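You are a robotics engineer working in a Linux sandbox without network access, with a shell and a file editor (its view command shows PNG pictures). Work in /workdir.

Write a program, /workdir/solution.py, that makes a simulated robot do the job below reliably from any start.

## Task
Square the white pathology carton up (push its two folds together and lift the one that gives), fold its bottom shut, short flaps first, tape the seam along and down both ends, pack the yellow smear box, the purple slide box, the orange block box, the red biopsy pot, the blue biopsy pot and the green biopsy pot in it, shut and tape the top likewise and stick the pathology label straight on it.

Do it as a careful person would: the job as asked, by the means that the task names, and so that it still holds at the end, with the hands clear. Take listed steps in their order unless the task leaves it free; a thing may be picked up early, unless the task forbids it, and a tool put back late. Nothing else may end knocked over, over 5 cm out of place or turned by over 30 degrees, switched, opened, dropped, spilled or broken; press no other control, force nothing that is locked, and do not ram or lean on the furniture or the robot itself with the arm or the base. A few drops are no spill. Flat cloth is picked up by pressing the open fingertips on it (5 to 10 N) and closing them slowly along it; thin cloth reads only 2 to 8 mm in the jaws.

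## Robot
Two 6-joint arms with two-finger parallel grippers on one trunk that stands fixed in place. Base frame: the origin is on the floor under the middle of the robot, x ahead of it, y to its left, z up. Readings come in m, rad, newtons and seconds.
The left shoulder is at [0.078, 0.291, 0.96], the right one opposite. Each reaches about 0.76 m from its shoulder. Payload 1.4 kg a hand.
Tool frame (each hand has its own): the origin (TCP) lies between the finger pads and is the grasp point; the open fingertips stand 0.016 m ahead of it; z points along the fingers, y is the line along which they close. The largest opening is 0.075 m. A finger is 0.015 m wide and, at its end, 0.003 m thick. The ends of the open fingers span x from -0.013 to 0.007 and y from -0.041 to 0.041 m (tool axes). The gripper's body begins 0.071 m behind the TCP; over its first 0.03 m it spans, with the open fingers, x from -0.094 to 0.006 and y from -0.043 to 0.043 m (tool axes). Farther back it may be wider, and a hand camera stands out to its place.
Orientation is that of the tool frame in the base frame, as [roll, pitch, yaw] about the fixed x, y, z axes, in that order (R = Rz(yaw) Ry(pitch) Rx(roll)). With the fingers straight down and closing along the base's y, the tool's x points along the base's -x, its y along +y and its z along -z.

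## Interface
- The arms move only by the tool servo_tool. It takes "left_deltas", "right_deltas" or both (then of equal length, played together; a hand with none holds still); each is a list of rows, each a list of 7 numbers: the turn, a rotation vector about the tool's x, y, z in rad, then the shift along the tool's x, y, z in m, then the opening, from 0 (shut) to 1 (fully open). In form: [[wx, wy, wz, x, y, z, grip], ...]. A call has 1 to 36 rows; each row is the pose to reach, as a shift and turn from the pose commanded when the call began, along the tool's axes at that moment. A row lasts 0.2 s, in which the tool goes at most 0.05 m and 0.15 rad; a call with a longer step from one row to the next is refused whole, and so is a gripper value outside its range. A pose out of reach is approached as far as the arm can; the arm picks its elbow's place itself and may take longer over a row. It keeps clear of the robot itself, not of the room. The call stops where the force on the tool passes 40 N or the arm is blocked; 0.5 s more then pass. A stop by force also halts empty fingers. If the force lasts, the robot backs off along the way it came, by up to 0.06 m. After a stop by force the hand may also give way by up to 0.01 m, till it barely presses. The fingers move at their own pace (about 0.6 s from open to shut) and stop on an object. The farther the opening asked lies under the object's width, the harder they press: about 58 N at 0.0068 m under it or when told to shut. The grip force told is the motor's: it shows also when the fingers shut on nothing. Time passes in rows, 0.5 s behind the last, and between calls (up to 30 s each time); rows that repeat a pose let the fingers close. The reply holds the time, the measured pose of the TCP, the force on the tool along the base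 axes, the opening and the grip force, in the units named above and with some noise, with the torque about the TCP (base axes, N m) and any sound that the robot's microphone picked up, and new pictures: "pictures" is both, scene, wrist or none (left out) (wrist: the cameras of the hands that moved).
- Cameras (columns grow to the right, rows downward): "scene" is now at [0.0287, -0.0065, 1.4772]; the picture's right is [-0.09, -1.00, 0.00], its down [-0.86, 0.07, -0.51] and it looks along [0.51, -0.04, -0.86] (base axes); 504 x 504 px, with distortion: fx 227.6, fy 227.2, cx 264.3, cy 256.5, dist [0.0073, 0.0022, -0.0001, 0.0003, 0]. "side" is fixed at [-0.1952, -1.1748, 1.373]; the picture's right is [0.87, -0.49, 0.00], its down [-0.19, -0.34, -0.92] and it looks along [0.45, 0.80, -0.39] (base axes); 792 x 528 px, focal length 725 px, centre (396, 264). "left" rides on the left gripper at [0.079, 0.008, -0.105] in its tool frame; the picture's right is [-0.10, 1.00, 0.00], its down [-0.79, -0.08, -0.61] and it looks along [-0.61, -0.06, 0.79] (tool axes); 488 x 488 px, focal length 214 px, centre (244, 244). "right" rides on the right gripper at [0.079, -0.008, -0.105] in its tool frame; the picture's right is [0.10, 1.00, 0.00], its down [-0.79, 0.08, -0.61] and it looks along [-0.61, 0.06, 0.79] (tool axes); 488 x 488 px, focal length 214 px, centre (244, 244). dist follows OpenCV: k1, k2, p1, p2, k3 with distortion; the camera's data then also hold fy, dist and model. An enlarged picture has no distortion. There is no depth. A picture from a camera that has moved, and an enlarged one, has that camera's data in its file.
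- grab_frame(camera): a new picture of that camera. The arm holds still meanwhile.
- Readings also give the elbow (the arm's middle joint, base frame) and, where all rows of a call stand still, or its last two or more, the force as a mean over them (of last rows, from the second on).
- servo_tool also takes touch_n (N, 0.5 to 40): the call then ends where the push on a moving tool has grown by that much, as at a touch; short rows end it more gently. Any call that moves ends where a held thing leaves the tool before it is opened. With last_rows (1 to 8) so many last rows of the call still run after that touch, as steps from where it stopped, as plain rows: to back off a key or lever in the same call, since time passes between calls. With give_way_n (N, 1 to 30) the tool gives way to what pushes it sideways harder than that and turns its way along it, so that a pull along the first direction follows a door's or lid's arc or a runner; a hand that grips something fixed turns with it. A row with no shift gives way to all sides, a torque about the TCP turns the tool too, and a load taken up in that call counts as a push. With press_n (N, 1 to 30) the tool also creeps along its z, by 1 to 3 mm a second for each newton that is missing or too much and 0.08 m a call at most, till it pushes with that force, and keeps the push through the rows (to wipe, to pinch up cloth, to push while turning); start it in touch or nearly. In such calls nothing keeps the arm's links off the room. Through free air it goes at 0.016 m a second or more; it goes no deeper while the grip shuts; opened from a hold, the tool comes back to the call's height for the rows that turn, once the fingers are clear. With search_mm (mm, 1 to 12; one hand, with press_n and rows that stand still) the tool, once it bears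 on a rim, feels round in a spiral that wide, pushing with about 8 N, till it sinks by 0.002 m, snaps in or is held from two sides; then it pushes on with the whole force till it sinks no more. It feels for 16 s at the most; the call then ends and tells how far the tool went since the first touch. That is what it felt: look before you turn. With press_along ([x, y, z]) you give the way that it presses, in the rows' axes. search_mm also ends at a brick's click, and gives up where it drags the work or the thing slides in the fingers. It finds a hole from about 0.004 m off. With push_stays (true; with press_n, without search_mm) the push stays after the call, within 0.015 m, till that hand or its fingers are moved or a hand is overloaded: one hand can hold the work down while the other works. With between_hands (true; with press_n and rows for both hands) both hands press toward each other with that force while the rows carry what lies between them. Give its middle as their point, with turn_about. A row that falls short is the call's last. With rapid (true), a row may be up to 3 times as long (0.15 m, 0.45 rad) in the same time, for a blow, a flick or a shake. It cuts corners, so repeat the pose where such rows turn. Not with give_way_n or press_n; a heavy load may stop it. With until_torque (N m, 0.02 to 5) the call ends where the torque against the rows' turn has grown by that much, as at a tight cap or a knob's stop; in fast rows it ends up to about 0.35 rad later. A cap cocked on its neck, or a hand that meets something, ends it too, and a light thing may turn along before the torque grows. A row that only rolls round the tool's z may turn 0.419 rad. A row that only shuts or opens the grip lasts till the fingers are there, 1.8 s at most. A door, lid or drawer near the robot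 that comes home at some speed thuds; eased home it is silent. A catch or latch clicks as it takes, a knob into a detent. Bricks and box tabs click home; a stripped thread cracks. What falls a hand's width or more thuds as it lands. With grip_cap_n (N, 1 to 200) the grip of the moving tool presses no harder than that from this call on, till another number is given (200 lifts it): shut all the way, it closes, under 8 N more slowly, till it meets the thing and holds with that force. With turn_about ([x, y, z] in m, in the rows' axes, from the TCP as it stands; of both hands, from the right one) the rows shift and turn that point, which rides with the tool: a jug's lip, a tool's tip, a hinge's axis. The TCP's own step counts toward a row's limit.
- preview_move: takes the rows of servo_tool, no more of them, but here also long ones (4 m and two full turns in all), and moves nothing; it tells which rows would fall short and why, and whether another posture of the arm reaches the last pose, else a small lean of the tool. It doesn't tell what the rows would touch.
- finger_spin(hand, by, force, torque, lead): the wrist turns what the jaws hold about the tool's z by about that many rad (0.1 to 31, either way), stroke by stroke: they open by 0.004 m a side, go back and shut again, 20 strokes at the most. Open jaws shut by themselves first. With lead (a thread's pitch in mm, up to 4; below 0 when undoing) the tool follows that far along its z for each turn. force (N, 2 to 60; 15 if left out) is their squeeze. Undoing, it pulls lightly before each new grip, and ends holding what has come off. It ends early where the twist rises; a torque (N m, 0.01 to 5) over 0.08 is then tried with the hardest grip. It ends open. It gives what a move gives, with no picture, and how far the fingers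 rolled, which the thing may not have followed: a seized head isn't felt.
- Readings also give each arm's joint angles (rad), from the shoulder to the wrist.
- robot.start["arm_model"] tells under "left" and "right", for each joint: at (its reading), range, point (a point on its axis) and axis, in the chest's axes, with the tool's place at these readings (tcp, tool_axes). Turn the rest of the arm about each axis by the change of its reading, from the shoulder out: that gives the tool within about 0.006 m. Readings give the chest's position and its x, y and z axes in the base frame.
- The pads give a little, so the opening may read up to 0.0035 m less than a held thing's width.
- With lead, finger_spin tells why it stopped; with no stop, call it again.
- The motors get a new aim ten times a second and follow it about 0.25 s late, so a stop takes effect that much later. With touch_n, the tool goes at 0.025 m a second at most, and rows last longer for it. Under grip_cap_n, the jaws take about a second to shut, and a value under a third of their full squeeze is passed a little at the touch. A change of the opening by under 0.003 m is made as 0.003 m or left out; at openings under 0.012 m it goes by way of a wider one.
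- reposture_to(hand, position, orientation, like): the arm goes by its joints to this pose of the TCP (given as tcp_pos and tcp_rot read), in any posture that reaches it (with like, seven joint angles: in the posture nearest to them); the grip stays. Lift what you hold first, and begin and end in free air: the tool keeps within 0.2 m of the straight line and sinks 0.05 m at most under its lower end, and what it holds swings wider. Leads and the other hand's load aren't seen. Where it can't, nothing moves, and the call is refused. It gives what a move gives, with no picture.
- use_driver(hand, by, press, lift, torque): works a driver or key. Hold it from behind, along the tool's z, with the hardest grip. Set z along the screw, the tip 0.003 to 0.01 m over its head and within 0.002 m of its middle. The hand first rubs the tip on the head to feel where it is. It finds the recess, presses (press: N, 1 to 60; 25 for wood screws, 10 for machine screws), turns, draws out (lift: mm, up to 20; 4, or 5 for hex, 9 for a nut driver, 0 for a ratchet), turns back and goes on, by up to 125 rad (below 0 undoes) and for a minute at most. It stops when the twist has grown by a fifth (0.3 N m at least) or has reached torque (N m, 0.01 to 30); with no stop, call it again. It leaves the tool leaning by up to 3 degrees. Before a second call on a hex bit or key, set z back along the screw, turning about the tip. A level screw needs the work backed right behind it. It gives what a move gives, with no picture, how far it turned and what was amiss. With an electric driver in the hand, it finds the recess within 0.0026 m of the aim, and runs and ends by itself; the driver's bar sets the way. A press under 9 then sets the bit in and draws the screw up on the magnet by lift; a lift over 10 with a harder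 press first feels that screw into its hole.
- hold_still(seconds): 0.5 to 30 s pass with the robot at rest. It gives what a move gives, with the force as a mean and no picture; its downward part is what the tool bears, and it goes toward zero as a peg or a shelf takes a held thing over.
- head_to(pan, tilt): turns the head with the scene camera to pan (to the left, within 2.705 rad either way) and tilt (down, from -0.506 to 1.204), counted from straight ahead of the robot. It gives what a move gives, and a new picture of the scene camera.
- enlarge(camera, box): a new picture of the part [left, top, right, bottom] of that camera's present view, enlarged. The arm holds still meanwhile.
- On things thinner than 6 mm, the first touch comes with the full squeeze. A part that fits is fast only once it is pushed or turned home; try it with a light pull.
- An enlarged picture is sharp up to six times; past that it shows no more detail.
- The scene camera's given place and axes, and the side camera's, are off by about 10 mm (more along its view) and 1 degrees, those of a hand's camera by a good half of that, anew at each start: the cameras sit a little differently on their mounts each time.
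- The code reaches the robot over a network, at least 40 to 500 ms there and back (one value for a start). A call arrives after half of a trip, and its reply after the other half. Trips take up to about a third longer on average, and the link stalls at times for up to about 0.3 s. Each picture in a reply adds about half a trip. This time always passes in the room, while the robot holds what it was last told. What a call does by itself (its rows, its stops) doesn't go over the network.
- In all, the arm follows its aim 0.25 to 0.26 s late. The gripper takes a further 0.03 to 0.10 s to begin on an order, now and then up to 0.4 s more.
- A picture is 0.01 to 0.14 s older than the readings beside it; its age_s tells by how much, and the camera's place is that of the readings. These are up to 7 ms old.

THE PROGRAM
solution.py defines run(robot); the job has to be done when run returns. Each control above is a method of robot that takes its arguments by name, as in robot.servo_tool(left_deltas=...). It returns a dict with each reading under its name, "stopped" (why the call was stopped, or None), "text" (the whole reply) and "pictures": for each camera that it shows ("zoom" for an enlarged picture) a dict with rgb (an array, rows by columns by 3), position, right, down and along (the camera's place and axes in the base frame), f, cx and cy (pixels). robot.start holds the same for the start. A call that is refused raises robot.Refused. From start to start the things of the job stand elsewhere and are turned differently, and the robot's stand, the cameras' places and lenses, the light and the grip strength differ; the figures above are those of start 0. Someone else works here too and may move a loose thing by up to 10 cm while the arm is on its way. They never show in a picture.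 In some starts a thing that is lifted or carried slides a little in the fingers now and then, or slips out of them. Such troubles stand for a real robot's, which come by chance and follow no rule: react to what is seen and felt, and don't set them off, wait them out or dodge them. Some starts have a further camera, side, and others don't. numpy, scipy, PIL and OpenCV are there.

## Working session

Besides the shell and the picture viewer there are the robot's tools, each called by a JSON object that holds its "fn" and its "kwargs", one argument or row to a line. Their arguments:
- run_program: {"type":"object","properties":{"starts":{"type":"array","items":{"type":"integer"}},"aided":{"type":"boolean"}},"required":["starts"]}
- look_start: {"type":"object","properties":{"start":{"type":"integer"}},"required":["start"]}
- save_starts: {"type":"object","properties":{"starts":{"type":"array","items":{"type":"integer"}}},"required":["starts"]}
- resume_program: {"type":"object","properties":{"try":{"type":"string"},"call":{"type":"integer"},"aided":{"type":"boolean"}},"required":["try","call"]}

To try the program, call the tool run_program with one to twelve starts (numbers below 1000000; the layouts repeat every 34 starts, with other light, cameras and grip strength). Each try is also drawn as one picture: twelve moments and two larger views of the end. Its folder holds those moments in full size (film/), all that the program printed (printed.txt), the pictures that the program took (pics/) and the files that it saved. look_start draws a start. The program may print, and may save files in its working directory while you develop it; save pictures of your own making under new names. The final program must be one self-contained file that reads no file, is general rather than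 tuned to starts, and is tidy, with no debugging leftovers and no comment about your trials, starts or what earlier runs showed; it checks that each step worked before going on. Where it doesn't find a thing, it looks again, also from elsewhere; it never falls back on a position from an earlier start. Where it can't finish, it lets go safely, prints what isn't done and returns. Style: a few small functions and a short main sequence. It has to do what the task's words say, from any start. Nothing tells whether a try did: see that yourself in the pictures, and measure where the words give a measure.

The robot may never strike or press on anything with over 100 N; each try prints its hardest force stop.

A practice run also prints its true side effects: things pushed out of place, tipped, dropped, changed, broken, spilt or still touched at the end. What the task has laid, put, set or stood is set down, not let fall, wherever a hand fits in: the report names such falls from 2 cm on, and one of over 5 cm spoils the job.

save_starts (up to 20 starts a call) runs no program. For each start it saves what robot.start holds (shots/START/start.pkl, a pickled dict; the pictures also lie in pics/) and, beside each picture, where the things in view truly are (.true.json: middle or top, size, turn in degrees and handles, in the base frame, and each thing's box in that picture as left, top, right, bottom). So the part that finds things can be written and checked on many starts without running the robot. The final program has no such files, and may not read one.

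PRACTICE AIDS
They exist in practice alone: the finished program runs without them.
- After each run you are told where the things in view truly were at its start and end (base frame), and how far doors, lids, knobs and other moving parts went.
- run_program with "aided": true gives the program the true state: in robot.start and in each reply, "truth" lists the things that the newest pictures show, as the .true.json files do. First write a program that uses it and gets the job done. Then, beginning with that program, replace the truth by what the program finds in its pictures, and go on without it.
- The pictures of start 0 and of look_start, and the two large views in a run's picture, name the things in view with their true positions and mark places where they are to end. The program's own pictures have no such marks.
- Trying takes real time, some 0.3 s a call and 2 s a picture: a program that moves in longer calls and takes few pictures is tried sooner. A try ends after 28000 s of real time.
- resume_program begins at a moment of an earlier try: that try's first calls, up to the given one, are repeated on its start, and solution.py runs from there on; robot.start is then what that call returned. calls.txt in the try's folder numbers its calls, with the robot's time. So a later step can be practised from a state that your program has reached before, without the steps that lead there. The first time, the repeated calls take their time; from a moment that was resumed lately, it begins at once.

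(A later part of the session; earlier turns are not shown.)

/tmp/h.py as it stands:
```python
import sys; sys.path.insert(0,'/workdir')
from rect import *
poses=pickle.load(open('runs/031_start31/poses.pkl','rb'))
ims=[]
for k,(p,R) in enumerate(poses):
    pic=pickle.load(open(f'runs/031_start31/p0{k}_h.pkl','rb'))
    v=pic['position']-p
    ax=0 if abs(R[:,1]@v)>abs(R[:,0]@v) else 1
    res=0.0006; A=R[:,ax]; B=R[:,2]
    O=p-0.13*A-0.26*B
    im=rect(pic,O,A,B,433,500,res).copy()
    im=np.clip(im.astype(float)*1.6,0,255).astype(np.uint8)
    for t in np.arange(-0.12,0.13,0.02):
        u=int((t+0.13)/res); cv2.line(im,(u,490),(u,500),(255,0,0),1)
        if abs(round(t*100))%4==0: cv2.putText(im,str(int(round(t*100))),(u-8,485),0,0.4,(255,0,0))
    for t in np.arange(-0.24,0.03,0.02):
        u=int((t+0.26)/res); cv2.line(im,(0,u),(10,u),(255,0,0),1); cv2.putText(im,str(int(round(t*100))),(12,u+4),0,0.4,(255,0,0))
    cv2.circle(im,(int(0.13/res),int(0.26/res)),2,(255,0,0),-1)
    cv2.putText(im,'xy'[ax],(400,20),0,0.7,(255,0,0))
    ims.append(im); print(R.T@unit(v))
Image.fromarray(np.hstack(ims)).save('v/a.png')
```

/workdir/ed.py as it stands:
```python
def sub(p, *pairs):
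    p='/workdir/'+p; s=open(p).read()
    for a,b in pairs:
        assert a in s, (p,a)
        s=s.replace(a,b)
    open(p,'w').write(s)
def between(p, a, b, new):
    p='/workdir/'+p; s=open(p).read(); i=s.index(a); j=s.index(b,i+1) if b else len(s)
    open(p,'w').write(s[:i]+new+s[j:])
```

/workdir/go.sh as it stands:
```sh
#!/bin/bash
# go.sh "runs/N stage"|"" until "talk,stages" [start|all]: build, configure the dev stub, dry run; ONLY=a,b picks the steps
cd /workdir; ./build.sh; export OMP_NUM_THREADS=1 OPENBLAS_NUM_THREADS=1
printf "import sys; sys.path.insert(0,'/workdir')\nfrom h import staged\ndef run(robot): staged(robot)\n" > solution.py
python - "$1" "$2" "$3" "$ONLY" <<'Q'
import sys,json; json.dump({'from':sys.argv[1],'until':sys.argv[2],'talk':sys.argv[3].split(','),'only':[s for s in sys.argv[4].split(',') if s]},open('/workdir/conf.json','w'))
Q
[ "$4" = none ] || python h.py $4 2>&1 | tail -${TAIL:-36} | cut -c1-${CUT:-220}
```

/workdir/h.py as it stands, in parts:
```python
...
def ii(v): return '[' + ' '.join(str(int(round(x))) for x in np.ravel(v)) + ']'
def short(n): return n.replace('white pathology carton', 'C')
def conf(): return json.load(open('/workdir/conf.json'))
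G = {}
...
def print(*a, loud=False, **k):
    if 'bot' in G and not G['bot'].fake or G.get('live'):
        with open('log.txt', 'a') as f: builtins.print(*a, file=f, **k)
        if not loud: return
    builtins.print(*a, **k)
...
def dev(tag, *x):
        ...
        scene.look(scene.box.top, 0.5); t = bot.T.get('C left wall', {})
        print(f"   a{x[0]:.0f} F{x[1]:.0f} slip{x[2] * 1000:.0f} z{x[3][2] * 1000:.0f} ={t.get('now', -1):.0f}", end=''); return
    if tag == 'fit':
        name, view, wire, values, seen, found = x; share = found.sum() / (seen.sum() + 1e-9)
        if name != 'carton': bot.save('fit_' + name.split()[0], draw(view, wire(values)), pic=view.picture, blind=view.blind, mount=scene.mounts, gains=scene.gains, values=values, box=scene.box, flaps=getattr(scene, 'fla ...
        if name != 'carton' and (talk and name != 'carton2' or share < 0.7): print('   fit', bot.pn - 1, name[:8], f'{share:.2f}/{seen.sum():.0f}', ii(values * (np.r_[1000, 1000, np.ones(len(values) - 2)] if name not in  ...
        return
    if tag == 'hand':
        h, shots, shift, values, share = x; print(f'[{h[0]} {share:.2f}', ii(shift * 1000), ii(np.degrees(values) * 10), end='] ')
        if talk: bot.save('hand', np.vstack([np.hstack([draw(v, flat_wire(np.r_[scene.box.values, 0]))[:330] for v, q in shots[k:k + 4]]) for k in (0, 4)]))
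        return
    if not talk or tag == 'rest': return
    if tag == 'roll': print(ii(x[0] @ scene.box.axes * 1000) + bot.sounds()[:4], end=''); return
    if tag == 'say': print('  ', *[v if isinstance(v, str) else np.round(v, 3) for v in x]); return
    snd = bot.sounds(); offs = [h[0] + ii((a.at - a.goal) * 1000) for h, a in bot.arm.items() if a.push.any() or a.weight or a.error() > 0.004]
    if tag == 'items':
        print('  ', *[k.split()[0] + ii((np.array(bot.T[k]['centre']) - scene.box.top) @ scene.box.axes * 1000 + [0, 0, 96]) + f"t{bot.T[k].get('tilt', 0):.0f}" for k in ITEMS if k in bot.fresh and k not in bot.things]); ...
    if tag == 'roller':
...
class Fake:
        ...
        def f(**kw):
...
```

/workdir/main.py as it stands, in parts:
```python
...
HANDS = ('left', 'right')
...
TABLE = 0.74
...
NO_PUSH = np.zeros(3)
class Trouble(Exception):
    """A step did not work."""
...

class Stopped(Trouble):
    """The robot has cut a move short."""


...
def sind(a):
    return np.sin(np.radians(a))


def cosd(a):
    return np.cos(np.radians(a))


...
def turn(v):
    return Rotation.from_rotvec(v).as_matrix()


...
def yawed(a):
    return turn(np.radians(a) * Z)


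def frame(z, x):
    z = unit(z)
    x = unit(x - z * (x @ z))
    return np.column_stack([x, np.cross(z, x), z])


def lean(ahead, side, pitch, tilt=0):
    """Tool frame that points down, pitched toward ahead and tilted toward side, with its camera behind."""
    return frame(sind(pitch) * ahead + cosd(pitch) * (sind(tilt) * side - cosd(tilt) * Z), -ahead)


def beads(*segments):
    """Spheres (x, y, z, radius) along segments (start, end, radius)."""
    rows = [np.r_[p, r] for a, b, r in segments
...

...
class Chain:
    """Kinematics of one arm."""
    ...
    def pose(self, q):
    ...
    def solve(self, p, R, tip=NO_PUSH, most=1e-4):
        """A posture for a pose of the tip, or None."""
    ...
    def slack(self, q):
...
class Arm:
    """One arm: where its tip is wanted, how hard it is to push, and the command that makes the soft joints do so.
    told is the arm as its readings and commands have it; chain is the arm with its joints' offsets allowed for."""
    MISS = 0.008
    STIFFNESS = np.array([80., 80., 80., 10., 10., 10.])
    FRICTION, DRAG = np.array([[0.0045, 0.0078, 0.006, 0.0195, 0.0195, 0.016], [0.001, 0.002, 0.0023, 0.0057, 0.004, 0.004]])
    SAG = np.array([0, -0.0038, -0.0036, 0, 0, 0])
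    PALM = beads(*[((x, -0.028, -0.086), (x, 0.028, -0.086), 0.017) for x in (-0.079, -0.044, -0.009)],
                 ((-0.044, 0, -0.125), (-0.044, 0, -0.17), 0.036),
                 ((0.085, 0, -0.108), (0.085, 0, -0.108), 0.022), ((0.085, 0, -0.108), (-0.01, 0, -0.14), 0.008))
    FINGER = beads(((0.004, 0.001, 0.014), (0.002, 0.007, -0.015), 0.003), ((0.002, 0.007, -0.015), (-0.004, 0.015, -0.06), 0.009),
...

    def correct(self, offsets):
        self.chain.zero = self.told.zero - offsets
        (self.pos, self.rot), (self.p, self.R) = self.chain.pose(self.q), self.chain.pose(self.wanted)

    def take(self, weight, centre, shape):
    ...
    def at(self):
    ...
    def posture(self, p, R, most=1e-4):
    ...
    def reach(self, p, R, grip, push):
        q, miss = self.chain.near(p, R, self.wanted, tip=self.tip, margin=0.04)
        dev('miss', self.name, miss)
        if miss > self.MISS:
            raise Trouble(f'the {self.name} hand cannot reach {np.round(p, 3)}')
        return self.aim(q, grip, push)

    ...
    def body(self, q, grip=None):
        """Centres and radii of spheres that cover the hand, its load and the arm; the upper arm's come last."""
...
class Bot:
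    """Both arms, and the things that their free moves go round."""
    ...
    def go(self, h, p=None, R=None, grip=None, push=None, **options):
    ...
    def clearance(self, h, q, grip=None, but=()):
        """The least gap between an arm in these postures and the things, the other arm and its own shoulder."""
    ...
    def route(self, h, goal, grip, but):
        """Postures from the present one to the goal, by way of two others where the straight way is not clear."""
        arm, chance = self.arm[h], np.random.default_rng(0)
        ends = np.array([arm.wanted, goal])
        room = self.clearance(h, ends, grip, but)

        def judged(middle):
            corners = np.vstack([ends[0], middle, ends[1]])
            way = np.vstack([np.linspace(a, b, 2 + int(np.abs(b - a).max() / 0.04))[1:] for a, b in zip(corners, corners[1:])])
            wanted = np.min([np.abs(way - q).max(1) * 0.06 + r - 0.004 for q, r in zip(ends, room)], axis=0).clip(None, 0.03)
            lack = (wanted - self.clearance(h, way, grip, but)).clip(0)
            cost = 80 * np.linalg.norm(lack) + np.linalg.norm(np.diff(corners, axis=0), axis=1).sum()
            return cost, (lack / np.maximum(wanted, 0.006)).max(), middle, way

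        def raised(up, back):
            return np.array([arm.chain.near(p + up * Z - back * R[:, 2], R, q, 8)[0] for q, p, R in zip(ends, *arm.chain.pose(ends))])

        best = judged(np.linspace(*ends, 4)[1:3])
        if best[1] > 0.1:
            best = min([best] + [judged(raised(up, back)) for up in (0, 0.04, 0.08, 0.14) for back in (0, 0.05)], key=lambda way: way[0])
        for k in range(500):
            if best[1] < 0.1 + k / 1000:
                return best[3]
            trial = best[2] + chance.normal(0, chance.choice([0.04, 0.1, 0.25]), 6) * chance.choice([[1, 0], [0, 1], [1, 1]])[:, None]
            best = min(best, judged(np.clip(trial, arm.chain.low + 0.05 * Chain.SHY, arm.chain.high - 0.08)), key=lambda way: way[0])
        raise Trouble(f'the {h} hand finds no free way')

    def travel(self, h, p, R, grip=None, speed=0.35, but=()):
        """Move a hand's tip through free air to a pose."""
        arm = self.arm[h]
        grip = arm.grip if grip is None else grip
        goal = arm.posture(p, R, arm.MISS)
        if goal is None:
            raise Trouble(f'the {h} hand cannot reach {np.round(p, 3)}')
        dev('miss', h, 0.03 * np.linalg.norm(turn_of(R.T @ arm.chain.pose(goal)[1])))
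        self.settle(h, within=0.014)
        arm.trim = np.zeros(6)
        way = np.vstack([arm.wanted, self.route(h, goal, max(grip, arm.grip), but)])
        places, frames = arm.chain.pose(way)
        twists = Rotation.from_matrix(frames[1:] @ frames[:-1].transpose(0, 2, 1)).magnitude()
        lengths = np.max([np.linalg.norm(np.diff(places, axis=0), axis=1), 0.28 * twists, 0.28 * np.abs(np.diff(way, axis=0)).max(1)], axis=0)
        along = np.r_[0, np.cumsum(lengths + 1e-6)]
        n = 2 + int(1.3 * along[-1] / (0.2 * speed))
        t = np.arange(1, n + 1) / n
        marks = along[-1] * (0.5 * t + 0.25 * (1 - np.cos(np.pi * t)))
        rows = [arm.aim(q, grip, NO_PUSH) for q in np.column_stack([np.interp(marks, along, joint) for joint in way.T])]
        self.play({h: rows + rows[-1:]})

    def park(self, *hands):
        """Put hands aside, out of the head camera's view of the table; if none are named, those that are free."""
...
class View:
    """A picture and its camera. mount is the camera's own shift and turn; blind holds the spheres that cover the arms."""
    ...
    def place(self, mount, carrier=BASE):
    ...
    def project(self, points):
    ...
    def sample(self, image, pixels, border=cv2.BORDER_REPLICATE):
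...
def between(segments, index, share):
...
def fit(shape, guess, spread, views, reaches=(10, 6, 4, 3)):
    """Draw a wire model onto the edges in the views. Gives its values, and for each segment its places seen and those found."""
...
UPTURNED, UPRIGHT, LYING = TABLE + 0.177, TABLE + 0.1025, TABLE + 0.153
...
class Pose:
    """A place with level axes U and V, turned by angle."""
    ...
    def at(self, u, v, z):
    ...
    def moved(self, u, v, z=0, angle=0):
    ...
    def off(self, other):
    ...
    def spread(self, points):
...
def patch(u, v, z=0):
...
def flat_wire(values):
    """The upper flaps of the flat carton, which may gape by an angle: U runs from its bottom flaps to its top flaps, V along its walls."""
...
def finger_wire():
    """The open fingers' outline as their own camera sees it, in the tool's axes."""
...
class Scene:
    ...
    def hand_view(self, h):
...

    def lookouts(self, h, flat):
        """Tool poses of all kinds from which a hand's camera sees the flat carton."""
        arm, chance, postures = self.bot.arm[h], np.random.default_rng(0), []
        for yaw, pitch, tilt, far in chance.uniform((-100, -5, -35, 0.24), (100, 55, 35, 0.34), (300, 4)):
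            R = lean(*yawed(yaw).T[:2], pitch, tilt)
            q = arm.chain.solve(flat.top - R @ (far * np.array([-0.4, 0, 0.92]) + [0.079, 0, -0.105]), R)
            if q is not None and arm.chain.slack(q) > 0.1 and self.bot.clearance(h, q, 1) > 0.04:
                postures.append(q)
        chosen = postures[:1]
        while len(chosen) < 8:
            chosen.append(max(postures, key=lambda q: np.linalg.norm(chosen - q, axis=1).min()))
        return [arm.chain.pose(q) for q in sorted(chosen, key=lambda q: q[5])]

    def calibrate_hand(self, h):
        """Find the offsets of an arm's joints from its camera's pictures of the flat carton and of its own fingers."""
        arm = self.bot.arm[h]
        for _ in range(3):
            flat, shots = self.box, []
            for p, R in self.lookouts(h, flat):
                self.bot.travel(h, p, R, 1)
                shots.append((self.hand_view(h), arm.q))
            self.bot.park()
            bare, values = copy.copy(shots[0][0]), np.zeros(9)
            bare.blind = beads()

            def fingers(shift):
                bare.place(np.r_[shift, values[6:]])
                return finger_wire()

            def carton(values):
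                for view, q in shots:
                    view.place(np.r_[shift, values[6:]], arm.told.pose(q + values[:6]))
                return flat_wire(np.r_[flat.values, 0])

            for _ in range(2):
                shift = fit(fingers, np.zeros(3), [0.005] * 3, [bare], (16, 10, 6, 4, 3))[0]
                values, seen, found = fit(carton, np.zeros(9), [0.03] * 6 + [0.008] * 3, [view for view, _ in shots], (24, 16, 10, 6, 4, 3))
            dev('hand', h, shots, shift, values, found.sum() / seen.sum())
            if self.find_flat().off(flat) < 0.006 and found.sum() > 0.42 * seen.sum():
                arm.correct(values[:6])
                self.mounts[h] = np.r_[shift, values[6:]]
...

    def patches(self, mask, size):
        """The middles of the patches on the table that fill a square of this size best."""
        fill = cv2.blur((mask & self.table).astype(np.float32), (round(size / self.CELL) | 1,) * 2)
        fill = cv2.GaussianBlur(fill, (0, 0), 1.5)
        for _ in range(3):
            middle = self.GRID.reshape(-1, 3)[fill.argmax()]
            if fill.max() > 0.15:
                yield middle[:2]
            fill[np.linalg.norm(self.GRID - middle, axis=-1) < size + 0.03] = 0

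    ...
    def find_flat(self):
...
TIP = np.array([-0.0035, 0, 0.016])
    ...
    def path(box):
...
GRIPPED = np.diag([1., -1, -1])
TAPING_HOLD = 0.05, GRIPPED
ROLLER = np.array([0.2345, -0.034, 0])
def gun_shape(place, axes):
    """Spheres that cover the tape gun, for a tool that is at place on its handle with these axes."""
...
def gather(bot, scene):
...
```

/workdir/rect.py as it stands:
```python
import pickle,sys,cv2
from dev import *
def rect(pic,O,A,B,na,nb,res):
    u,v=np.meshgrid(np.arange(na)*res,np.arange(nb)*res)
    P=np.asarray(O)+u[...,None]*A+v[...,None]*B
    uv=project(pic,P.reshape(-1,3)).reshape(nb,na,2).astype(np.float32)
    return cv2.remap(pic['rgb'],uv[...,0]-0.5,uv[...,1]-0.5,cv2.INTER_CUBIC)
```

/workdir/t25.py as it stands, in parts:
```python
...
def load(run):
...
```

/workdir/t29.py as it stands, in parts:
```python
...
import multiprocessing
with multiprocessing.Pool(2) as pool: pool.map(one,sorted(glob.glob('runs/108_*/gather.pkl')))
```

```bash
cd /workdir && python - <<'E'
from ed import *
sub('src/a_motion.py',("""    def correct(self, offsets):
        self.chain.zero = self.told.zero - offsets
""","""    def correct(self, offsets, shift):
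        self.chain.zero, self.chain.points, self.chain.tcp = self.told.zero - offsets, self.told.points + shift, self.told.tcp + shift
"""),("chain is the arm with its joints' offsets allowed for.","chain is the arm with the offsets of its joints and its base."))
between('src/b_scene.py',"    def lookouts(self, h, flat):","    def patches(self, mask, size):",'''    def lookouts(self, h, flat):
        """Tool poses of all kinds from which a hand's camera sees the flat carton."""
        arm, chance, postures = self.bot.arm[h], np.random.default_rng(0), []
        for yaw, pitch, tilt, far in chance.uniform((-110, -15, -55, 0.24), (110, 75, 55, 0.36), (500, 4)):
            R = lean(*yawed(yaw).T[:2], pitch, tilt)
            eye = flat.top - far * R @ [-0.5, 0, 0.86]
            q = arm.chain.solve(eye - R @ [0.079, 0, -0.105], R) if eye[2] > TABLE + 0.15 else None
            if q is not None and arm.chain.slack(q) > 0.1 and self.bot.clearance(h, q, 1) > 0.04:
                postures.append(q)
        chosen = postures[:1]
        while len(chosen) < 14:
            chosen.append(max(postures, key=lambda q: np.linalg.norm((chosen - q) * [2, 2, 2, 1.4, 1.4, 1], axis=1).min()))
        return [arm.chain.pose(q) for q in sorted(chosen, key=lambda q: q[5])]

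    def calibrate_hand(self, h):
        """Find the offsets of an arm's joints and base from its camera's pictures of the flat carton and of its own fingers."""
        arm, flat, shots = self.bot.arm[h], self.box, []
        for p, R in self.lookouts(h, flat):
            with contextlib.suppress(NoWay):
                self.bot.travel(h, p, R, 1)
                self.bot.go(h, rest=0)
                shots.append((self.hand_view(h), arm.q))
        self.bot.park()
        bare, values = copy.copy(shots[0][0]), np.zeros(12)
        bare.blind = beads()

        def fingers(shift):
            bare.place(np.r_[shift, values[9:]])
            return finger_wire()

        def carton(values):
            for view, q in shots:
                p, R = arm.told.pose(q + values[:6])
                view.place(np.r_[shift, values[9:]], (p + values[6:9], R))
            return flat_wire(np.r_[flat.values, 0])

        for _ in range(2):
            shift = fit(fingers, np.zeros(3), [0.005] * 3, [bare], (16, 10, 6, 4, 3))[0]
            values, seen, found = fit(carton, np.zeros(12), [0.012] * 3 + [0.04] * 3 + [0.01, 0.01, 0.004] + [0.008] * 3,
                                      [view for view, _ in shots], (24, 24, 16, 10, 6, 4, 3))
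        dev('hand', h, shots, shift, values, found.sum() / seen.sum())
        if self.find_flat().off(flat) > 0.006 or found.sum() < 0.45 * seen.sum():
            raise Trouble(f'the {h} arm cannot be calibrated')
        arm.correct(values[:6], values[6:9])
        self.mounts[h] = np.r_[shift, values[9:]]
        white = np.median([view.sample(view.rgb, view.project(flat.spread(patch(0.06, 0.1)))) for view, _ in shots], (0, 1))
        self.gains[h] = self.gains[h] * white.mean() / white

''')
sub('src/a_motion.py',('''class Stopped(Trouble):''','''class NoWay(Trouble):
    """A hand cannot get to a pose."""


class Stopped(Trouble):'''),("            raise Trouble(f'the {self.name} hand cannot reach","            raise NoWay(f'the {self.name} hand cannot reach"),
("raise Trouble(f'the {h} hand finds no free way')","raise NoWay(f'the {h} hand finds no free way')"),("raise Trouble(f'the {h} hand cannot reach","raise NoWay(f'the {h} hand cannot reach"))
sub('h.py',("ii(np.degrees(values) * 10), end='] ')","ii(np.degrees(values[:6]) * 10), ii(values[6:9] * 1000), end='] ')"),("for v, q in shots[k:k + 4]]) for k in (0, 4)]))","for v, q in shots[k:k + 4]]) for k in (0, 4, 8)]))"))
E
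cat > t32.py <<'E'
import pickle,sys,glob,copy
sys.path.insert(0,'/workdir')
import h,main as m, numpy as np
from main import *
def one(f):
    D=pickle.load(open(f,'rb')); flat=D['flat']; F=pickle.load(open(f.replace('gather','free'),'rb')); out=[]
    for hand in HANDS:
      for sel in (slice(0,24,2),slice(1,24,2)):
        ch=Chain(D['start'],hand); shots=[(View(s['pic'],np.zeros(6),s['blind'],s['reading']),s['q']) for s in D[hand][sel]]
        bare,values=copy.copy(shots[0][0]),np.zeros(12); bare.blind=beads()
        def fingers(shift): bare.place(np.r_[shift,values[9:]]); return finger_wire()
        def carton(values):
            for view,q in shots: p,R=ch.pose(q+values[:6]); view.place(np.r_[shift,values[9:]],(p+values[6:9],R))
            return flat_wire(np.r_[flat.values,0])
        for _ in range(2):
            shift=fit(fingers,np.zeros(3),[0.005]*3,[bare],(16,10,6,4,3))[0]
            values,seen,found=fit(carton,np.zeros(12),[0.012]*3+[0.04]*3+[0.01,0.01,0.004]+[0.008]*3,[v for v,_ in shots],(24,24,16,10,6,4,3))
        tests=[ch.solve(np.array(p),R) for p,R in (((0.62,-0.2*(1 if hand=='right' else -1),0.9),lean(*np.eye(3)[:2],85)),((0.42,-0.38*(1 if hand=='right' else -1),0.77),lean(*np.eye(3)[:2],0)),((0.5,0,0.92),lean(*np.eye(3)[:2],36)))]
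        out.append(f"{f[9:-11]} {hand[0]} {found.sum()/seen.sum():.2f} {h.ii(shift*1000)} {h.ii(np.degrees(values[:6])*10)} {h.ii(values[6:9]*1000)} "+' '.join(h.ii((ch.pose(q+values[:6])[0]+values[6:9]-ch.pose(q)[0])*1000) for q in tests))
    return out
import multiprocessing
with multiprocessing.Pool(2) as pool: print('\n'.join(sum(pool.map(one,sorted(glob.glob('runs/108_*/gather.pkl'))),[])))
E
./build.sh; OMP_NUM_THREADS=1 python t32.py; ./go.sh "" tape all none; NOROUTE=1 GAPS=1 python h.py 0 | tail -n 1 | cut -c1-1500
```

```text
start0 l 0.74 [2 -10 -1] [-11 -4 9 18 10 5] [0 -12 0] [-4 3 -10] [-14 -5 1] [-1 6 -4]
start0 l 0.85 [3 -9 -1] [-10 5 2 13 5 12] [-2 -7 2] [-4 4 -10] [-12 -2 -1] [-1 5 -5]
start0 r 0.93 [3 6 -10] [9 -3 -3 2 10 11] [-1 -6 -1] [-1 0 3] [2 -3 2] [-3 -1 4]
start0 r 0.86 [3 5 -9] [7 -4 4 -6 10 12] [-1 -4 -1] [-3 1 2] [1 -2 0] [-2 1 1]
start12 l 0.86 [7 0 1] [-6 -3 23 -31 14 -2] [-6 -6 6] [-12 5 7] [-9 1 0] [1 0 1]
start12 l 0.89 [6 0 1] [-3 -3 13 -20 13 -8] [-8 -4 5] [-11 4 7] [-8 2 1] [-2 0 3]
start12 r 0.95 [3 -1 -8] [-3 -3 10 -15 -9 -23] [-1 0 1] [-3 -3 3] [0 -1 -1] [1 -1 0]
start12 r 0.93 [3 -1 -8] [-1 0 3 -11 -6 -20] [-3 -2 0] [-3 -3 3] [0 -3 -1] [-1 -1 0]
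start19 l 0.86 [-2 4 2] [3 4 8 -10 24 -45] [-1 -5 3] [-5 3 -2] [-4 3 -2] [1 2 -3]
start19 l 0.80 [-2 4 2] [0 3 3 -4 21 -49] [-2 -4 3] [-3 6 0] [-4 6 0] [2 5 0]
start19 r 0.87 [-3 -2 2] [0 1 13 23 14 -36] [15 7 0] [6 -1 -18] [-3 4 -1] [6 -8 -10]
start19 r 0.90 [-3 -3 2] [-3 0 11 27 15 -33] [12 8 -3] [5 -3 -20] [-7 3 -3] [4 -9 -11]
start2 l 0.88 [0 -1 -2] [-2 -3 7 -16 1 22] [-9 1 0] [-10 2 5] [-6 1 -2] [-5 -1 1]
start2 l 0.85 [-1 -1 -2] [-11 -3 10 -19 -2 8] [-12 -5 2] [-13 5 5] [-12 1 -1] [-4 0 1]
start2 r 0.91 [0 -7 -2] [6 5 2 -32 5 7] [-8 -3 5] [-7 2 11] [2 -2 -1] [-2 8 4]
start2 r 0.93 [1 -7 -2] [2 0 5 -32 6 0] [-9 0 2] [-9 1 12] [1 -2 -1] [-2 7 5]
start23 l 0.81 [1 2 2] [-1 -2 3 12 10 3] [0 -2 0] [-3 2 -6] [-8 0 1] [-3 5 -2]
start23 l 0.78 [1 3 2] [-1 2 2 11 7 1] [0 0 1] [-2 3 -7] [-7 1 0] [-3 5 -3]
start23 r 0.84 [1 1 -13] [-6 3 0 -31 -24 -41] [-16 -8 6] [-13 -9 16] [-4 -10 2] [-8 -3 7]
start23 r 0.77 [2 1 -13] [7 -15 15 -37 -30 -43] [-10 -20 2] [-13 -9 21] [3 -13 3] [-11 -5 10]
start28 l 0.85 [3 -8 -1] [-4 -4 8 12 8 -32] [-1 -6 -3] [-5 4 -9] [-11 -1 -2] [-4 6 -5]
start28 l 0.81 [4 -8 -1] [-2 -2 13 8 12 -27] [1 -7 1] [-6 2 -9] [-11 -3 0] [-3 4 -5]
start28 r 0.89 [-8 0 1] [7 -3 9 48 29 -18] [23 5 -1] [11 -1 -24] [-3 4 3] [6 -12 -9]
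start28 r 0.81 [-9 0 2] [15 0 3 51 31 -9] [24 -2 -1] [13 1 -23] [1 2 4] [4 -13 -7]
start5 l 0.80 [0 0 -2] [-2 0 4 5 10 -4] [0 -3 1] [-2 2 -5] [-6 0 0] [0 3 -2]
start5 l 0.88 [0 0 -2] [-5 -1 11 8 11 -8] [6 -8 3] [1 2 -6] [-6 -3 2] [4 4 -3]
start5 r 0.88 [-1 5 9] [1 -1 3 31 -8 -37] [15 -5 -3] [9 -6 -16] [1 -2 -1] [2 -13 -9]
start5 r 0.79 [-1 5 8] [0 -2 15 18 -7 -47] [15 -2 0] [6 -6 -14] [-1 -1 -1] [3 -12 -9]
start9 l 0.73 [0 2 6] [-11 3 5 32 -24 53] [8 7 -2] [3 9 -21] [-9 0 -3] [-2 15 -14]
start9 l 0.84 [1 2 6] [-4 7 5 31 -23 65] [11 10 0] [5 4 -22] [-6 -2 -2] [-2 12 -14]
start9 r 0.96 [2 -5 -3] [-2 4 7 -32 16 8] [-9 4 6] [-9 -2 11] [-2 -3 0] [2 5 5]
start9 r 0.86 [3 -5 -3] [4 0 11 -34 15 5] [-8 0 6] [-10 0 13] [-1 -3 1] [-1 5 6]
hold_shu:1432 l 0.147 0.86 | hold_shu:1434 l 0.152 1.08 | take_gun:1540 r 0.021 0.23 | take_gun:1542 r 0.048 0.23 | take_gun:1545 r 0.059 0.23 | tape:1647 r 0.189 0.53 | tape:1649 r 0.164 0.56 | roll_alo:1621 r 0.164 0.56 | roll_alo:1621 r 0.161 0.56 | roll_alo:1621 r 0.158 0.56 | roll_alo:1621 r 0.156 0.56 | roll_alo:1621 r 0.154 0.56 | tape:1652 r 0.148 0.56 | tape:1654 r 0.128 0.58 | roll_alo:1621 r 0.122 0.59 | roll_alo:1621 r 0.12 0.59 | roll_alo:1621 r 0.104 0.61 | roll_alo:1621 r 0.084 0.63 | roll_alo:1621 r 0.064 0.66 | roll_alo:1621 r 0.044 0.69 | tape:1659 l 0.058 0.58 | tape:1662 l 0.059 0.58 | roll_alo:1621 r 0.046 0.75 | roll_alo:1621 r 0.036 0.85 | roll_alo:1621 r 0.031 0.98 | roll_alo:1621 r 0.03 1.05 | roll_alo:1621 r 0.034 0.94 | roll_alo:1621 r 0.038 0.88 | tape:1668 r 0.015 0.92 | tape:1669 r 0.009 0.86 | tape:1673 l 0.009 0.58 | roll_alo:1621 r 0.009 0.86 | roll_alo:1621 r 0.009 0.86 | roll_alo:1621 r 0.011 0.81 | roll_alo:1621 r 0.015 0.77 | roll_alo:1621 r 0.019 0.73 | roll_alo:1621 r 0.024 0.69 | tape:1678 r 0.037 0.75 | tape:1678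 r 0.044 0.71 | tape:1678 r 0.052 0.72 | tape:1678 r 0.057 0.75 | tape:1682 r 0.067 1.06 | tape:1685 l 0.099 0.55 | lay_gun:1561 r 0.05 0.23 | lay_gun:1563 r 0.044 0.23 | == tape lgap=0.009@tape:1673 lslack=0.55@tape:1685 rgap=0.009@tape:1669 rslack=0.226@take_gun:1540 0.4s
```

```bash
cd /workdir && cat > t33.py <<'E'
import pickle,sys,itertools
sys.path.insert(0,'/workdir')
import h,main as m, numpy as np
from main import *
st=pickle.load(open('shots/0/start.pkl','rb')); bot=Bot(h.Fake(st)); L,Rr=bot.arm['left'],bot.arm['right']
Rr.take(4.1,NO_PUSH,gun_shape(*TAPING_HOLD)); Rr.tip=GRIPPED@(ROLLER-[0.05,0,0]); Rr.grip=0.3; L.tip=TIP; L.grip=0
def path(box):
    U,V=box.U,box.V
    def gun(tilt): return turn(np.radians(np.interp(tilt,[38,55],[0,7]))*V)@np.column_stack([-Z,-V,-U])@yawed(tilt)@GRIPPED.T
    return np.array([q for q in [Rr.posture(box.at(0,v,z),gun(t)) for v,z,t in ((-0.02,.014,-25),(0,.014,-20),(.02,.014,-10),(.04,.014,0),(.06,.014,15),(.08,.014,28),(.098,.014,38),(.134,.008,46),(.134,-.018,58),(.125,-.06,58),(.125,-.06,24))] if q is not None])
boxes=[Pose(c,a,z) for c,a in (((0.508,-0.016),55),((0.53,-0.0),55),((0.49,-0.03),52)) for z in (UPTURNED,UPRIGHT)]
paths=[Rr.body(path(b)) for b in boxes]
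def score(u,v,ask,pitch,tilt,show=False):
    out=[];sl=[]
    for b,(c,r) in zip(boxes,paths):
        a=b.moved(0,0,0,ask); q=L.posture(b.at(u,v,0.003),lean(-a.V,a.U,pitch,tilt))
        if q is None: return -1,0,0
        lc,lr=L.body(q); d=np.linalg.norm(c[:,:,None]-lc,axis=-1)-r[:,None]-lr; out.append([d[:,:,:-16].min(),d[:,:,-16:].min()]); sl.append(L.chain.slack(q))
        if show: print(np.unravel_index(d.argmin(),d.shape),d.shape,d.min().round(3))
    return np.min(out,0)[1].round(3),np.min(out,0)[0].round(3),round(min(sl),2)
print(score(0.063,0.05,-18,48,-40,True))
res=[(score(*x),x) for x in itertools.product([0.063],[0.03,0.05],[-45,-30,-18,-5],[30,40,48,56],[-60,-50,-40,-30])]
for r in sorted([r for r in res if r[0][2]>0.15 and r[0][1]>0.03],reverse=True)[:14]: print(r)
print('pinch')
for pitch in (27,22,18,14,10):
    out=[]
    for b in boxes:
      for side in (1,-1):
        for a in (0,45,84):
            along=cosd(a)*Z-side*sind(a)*b.U; R=turn(np.radians(10)*(a/84)**3*b.U)@frame(-cosd(pitch)*b.V-sind(pitch)*along,-along)
            q=L.posture(b.at(0.0765*side,0.086,0)+0.045*along-(0.06 if a<50 else 0)*R[:,2],R); out.append(-1 if q is None else L.chain.slack(q))
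    print(pitch,np.min(np.reshape(out,(6,6)),0).round(2))
E
OMP_NUM_THREADS=1 python t33.py
```

```text
(np.int64(8), np.int64(82), np.int64(93)) (11, 159, 98) 0.026
(np.int64(4), np.int64(92), np.int64(26)) (11, 159, 98) 0.032
(np.int64(8), np.int64(82), np.int64(93)) (11, 159, 98) 0.011
(np.int64(4), np.int64(92), np.int64(26)) (11, 159, 98) 0.032
(np.int64(8), np.int64(82), np.int64(93)) (11, 159, 98) 0.021
(np.int64(4), np.int64(92), np.int64(26)) (11, 159, 98) 0.032
(np.float64(0.011), np.float64(0.032), np.float64(0.56))
((np.float64(0.023), np.float64(0.031), np.float64(0.43)), (0.063, 0.05, -18, 56, -50))
((np.float64(0.022), np.float64(0.031), np.float64(0.54)), (0.063, 0.05, -18, 56, -40))
((np.float64(0.016), np.float64(0.031), np.float64(0.55)), (0.063, 0.03, -18, 56, -40))
((np.float64(0.015), np.float64(0.033), np.float64(0.53)), (0.063, 0.05, -30, 56, -30))
((np.float64(0.014), np.float64(0.032), np.float64(0.65)), (0.063, 0.05, -18, 56, -30))
((np.float64(0.012), np.float64(0.032), np.float64(0.67)), (0.063, 0.03, -18, 56, -30))
((np.float64(0.012), np.float64(0.031), np.float64(0.69)), (0.063, 0.05, -5, 40, -40))
((np.float64(0.012), np.float64(0.031), np.float64(0.44)), (0.063, 0.03, -18, 56, -50))
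((np.float64(0.011), np.float64(0.032), np.float64(0.69)), (0.063, 0.05, -18, 48, -30))
((np.float64(0.011), np.float64(0.032), np.float64(0.56)), (0.063, 0.05, -18, 48, -40))
((np.float64(0.008), np.float64(0.031), np.float64(0.23)), (0.063, 0.05, -30, 56, -60))
((np.float64(0.007), np.float64(0.031), np.float64(0.85)), (0.063, 0.05, -5, 40, -30))
((np.float64(0.005), np.float64(0.032), np.float64(0.7)), (0.063, 0.03, -18, 48, -30))
((np.float64(0.004), np.float64(0.031), np.float64(0.7)), (0.063, 0.03, -5, 40, -40))
pinch
27 [0.53 0.41 0.21 0.52 0.42 0.22]
22 [0.43 0.32 0.13 0.42 0.33 0.14]
18 [0.36 0.27 0.08 0.35 0.27 0.09]
14 [ 0.3   0.16 -1.    0.29  0.16  0.04]
10 [ 0.25 -1.   -1.    0.24 -1.   -1.  ]
```

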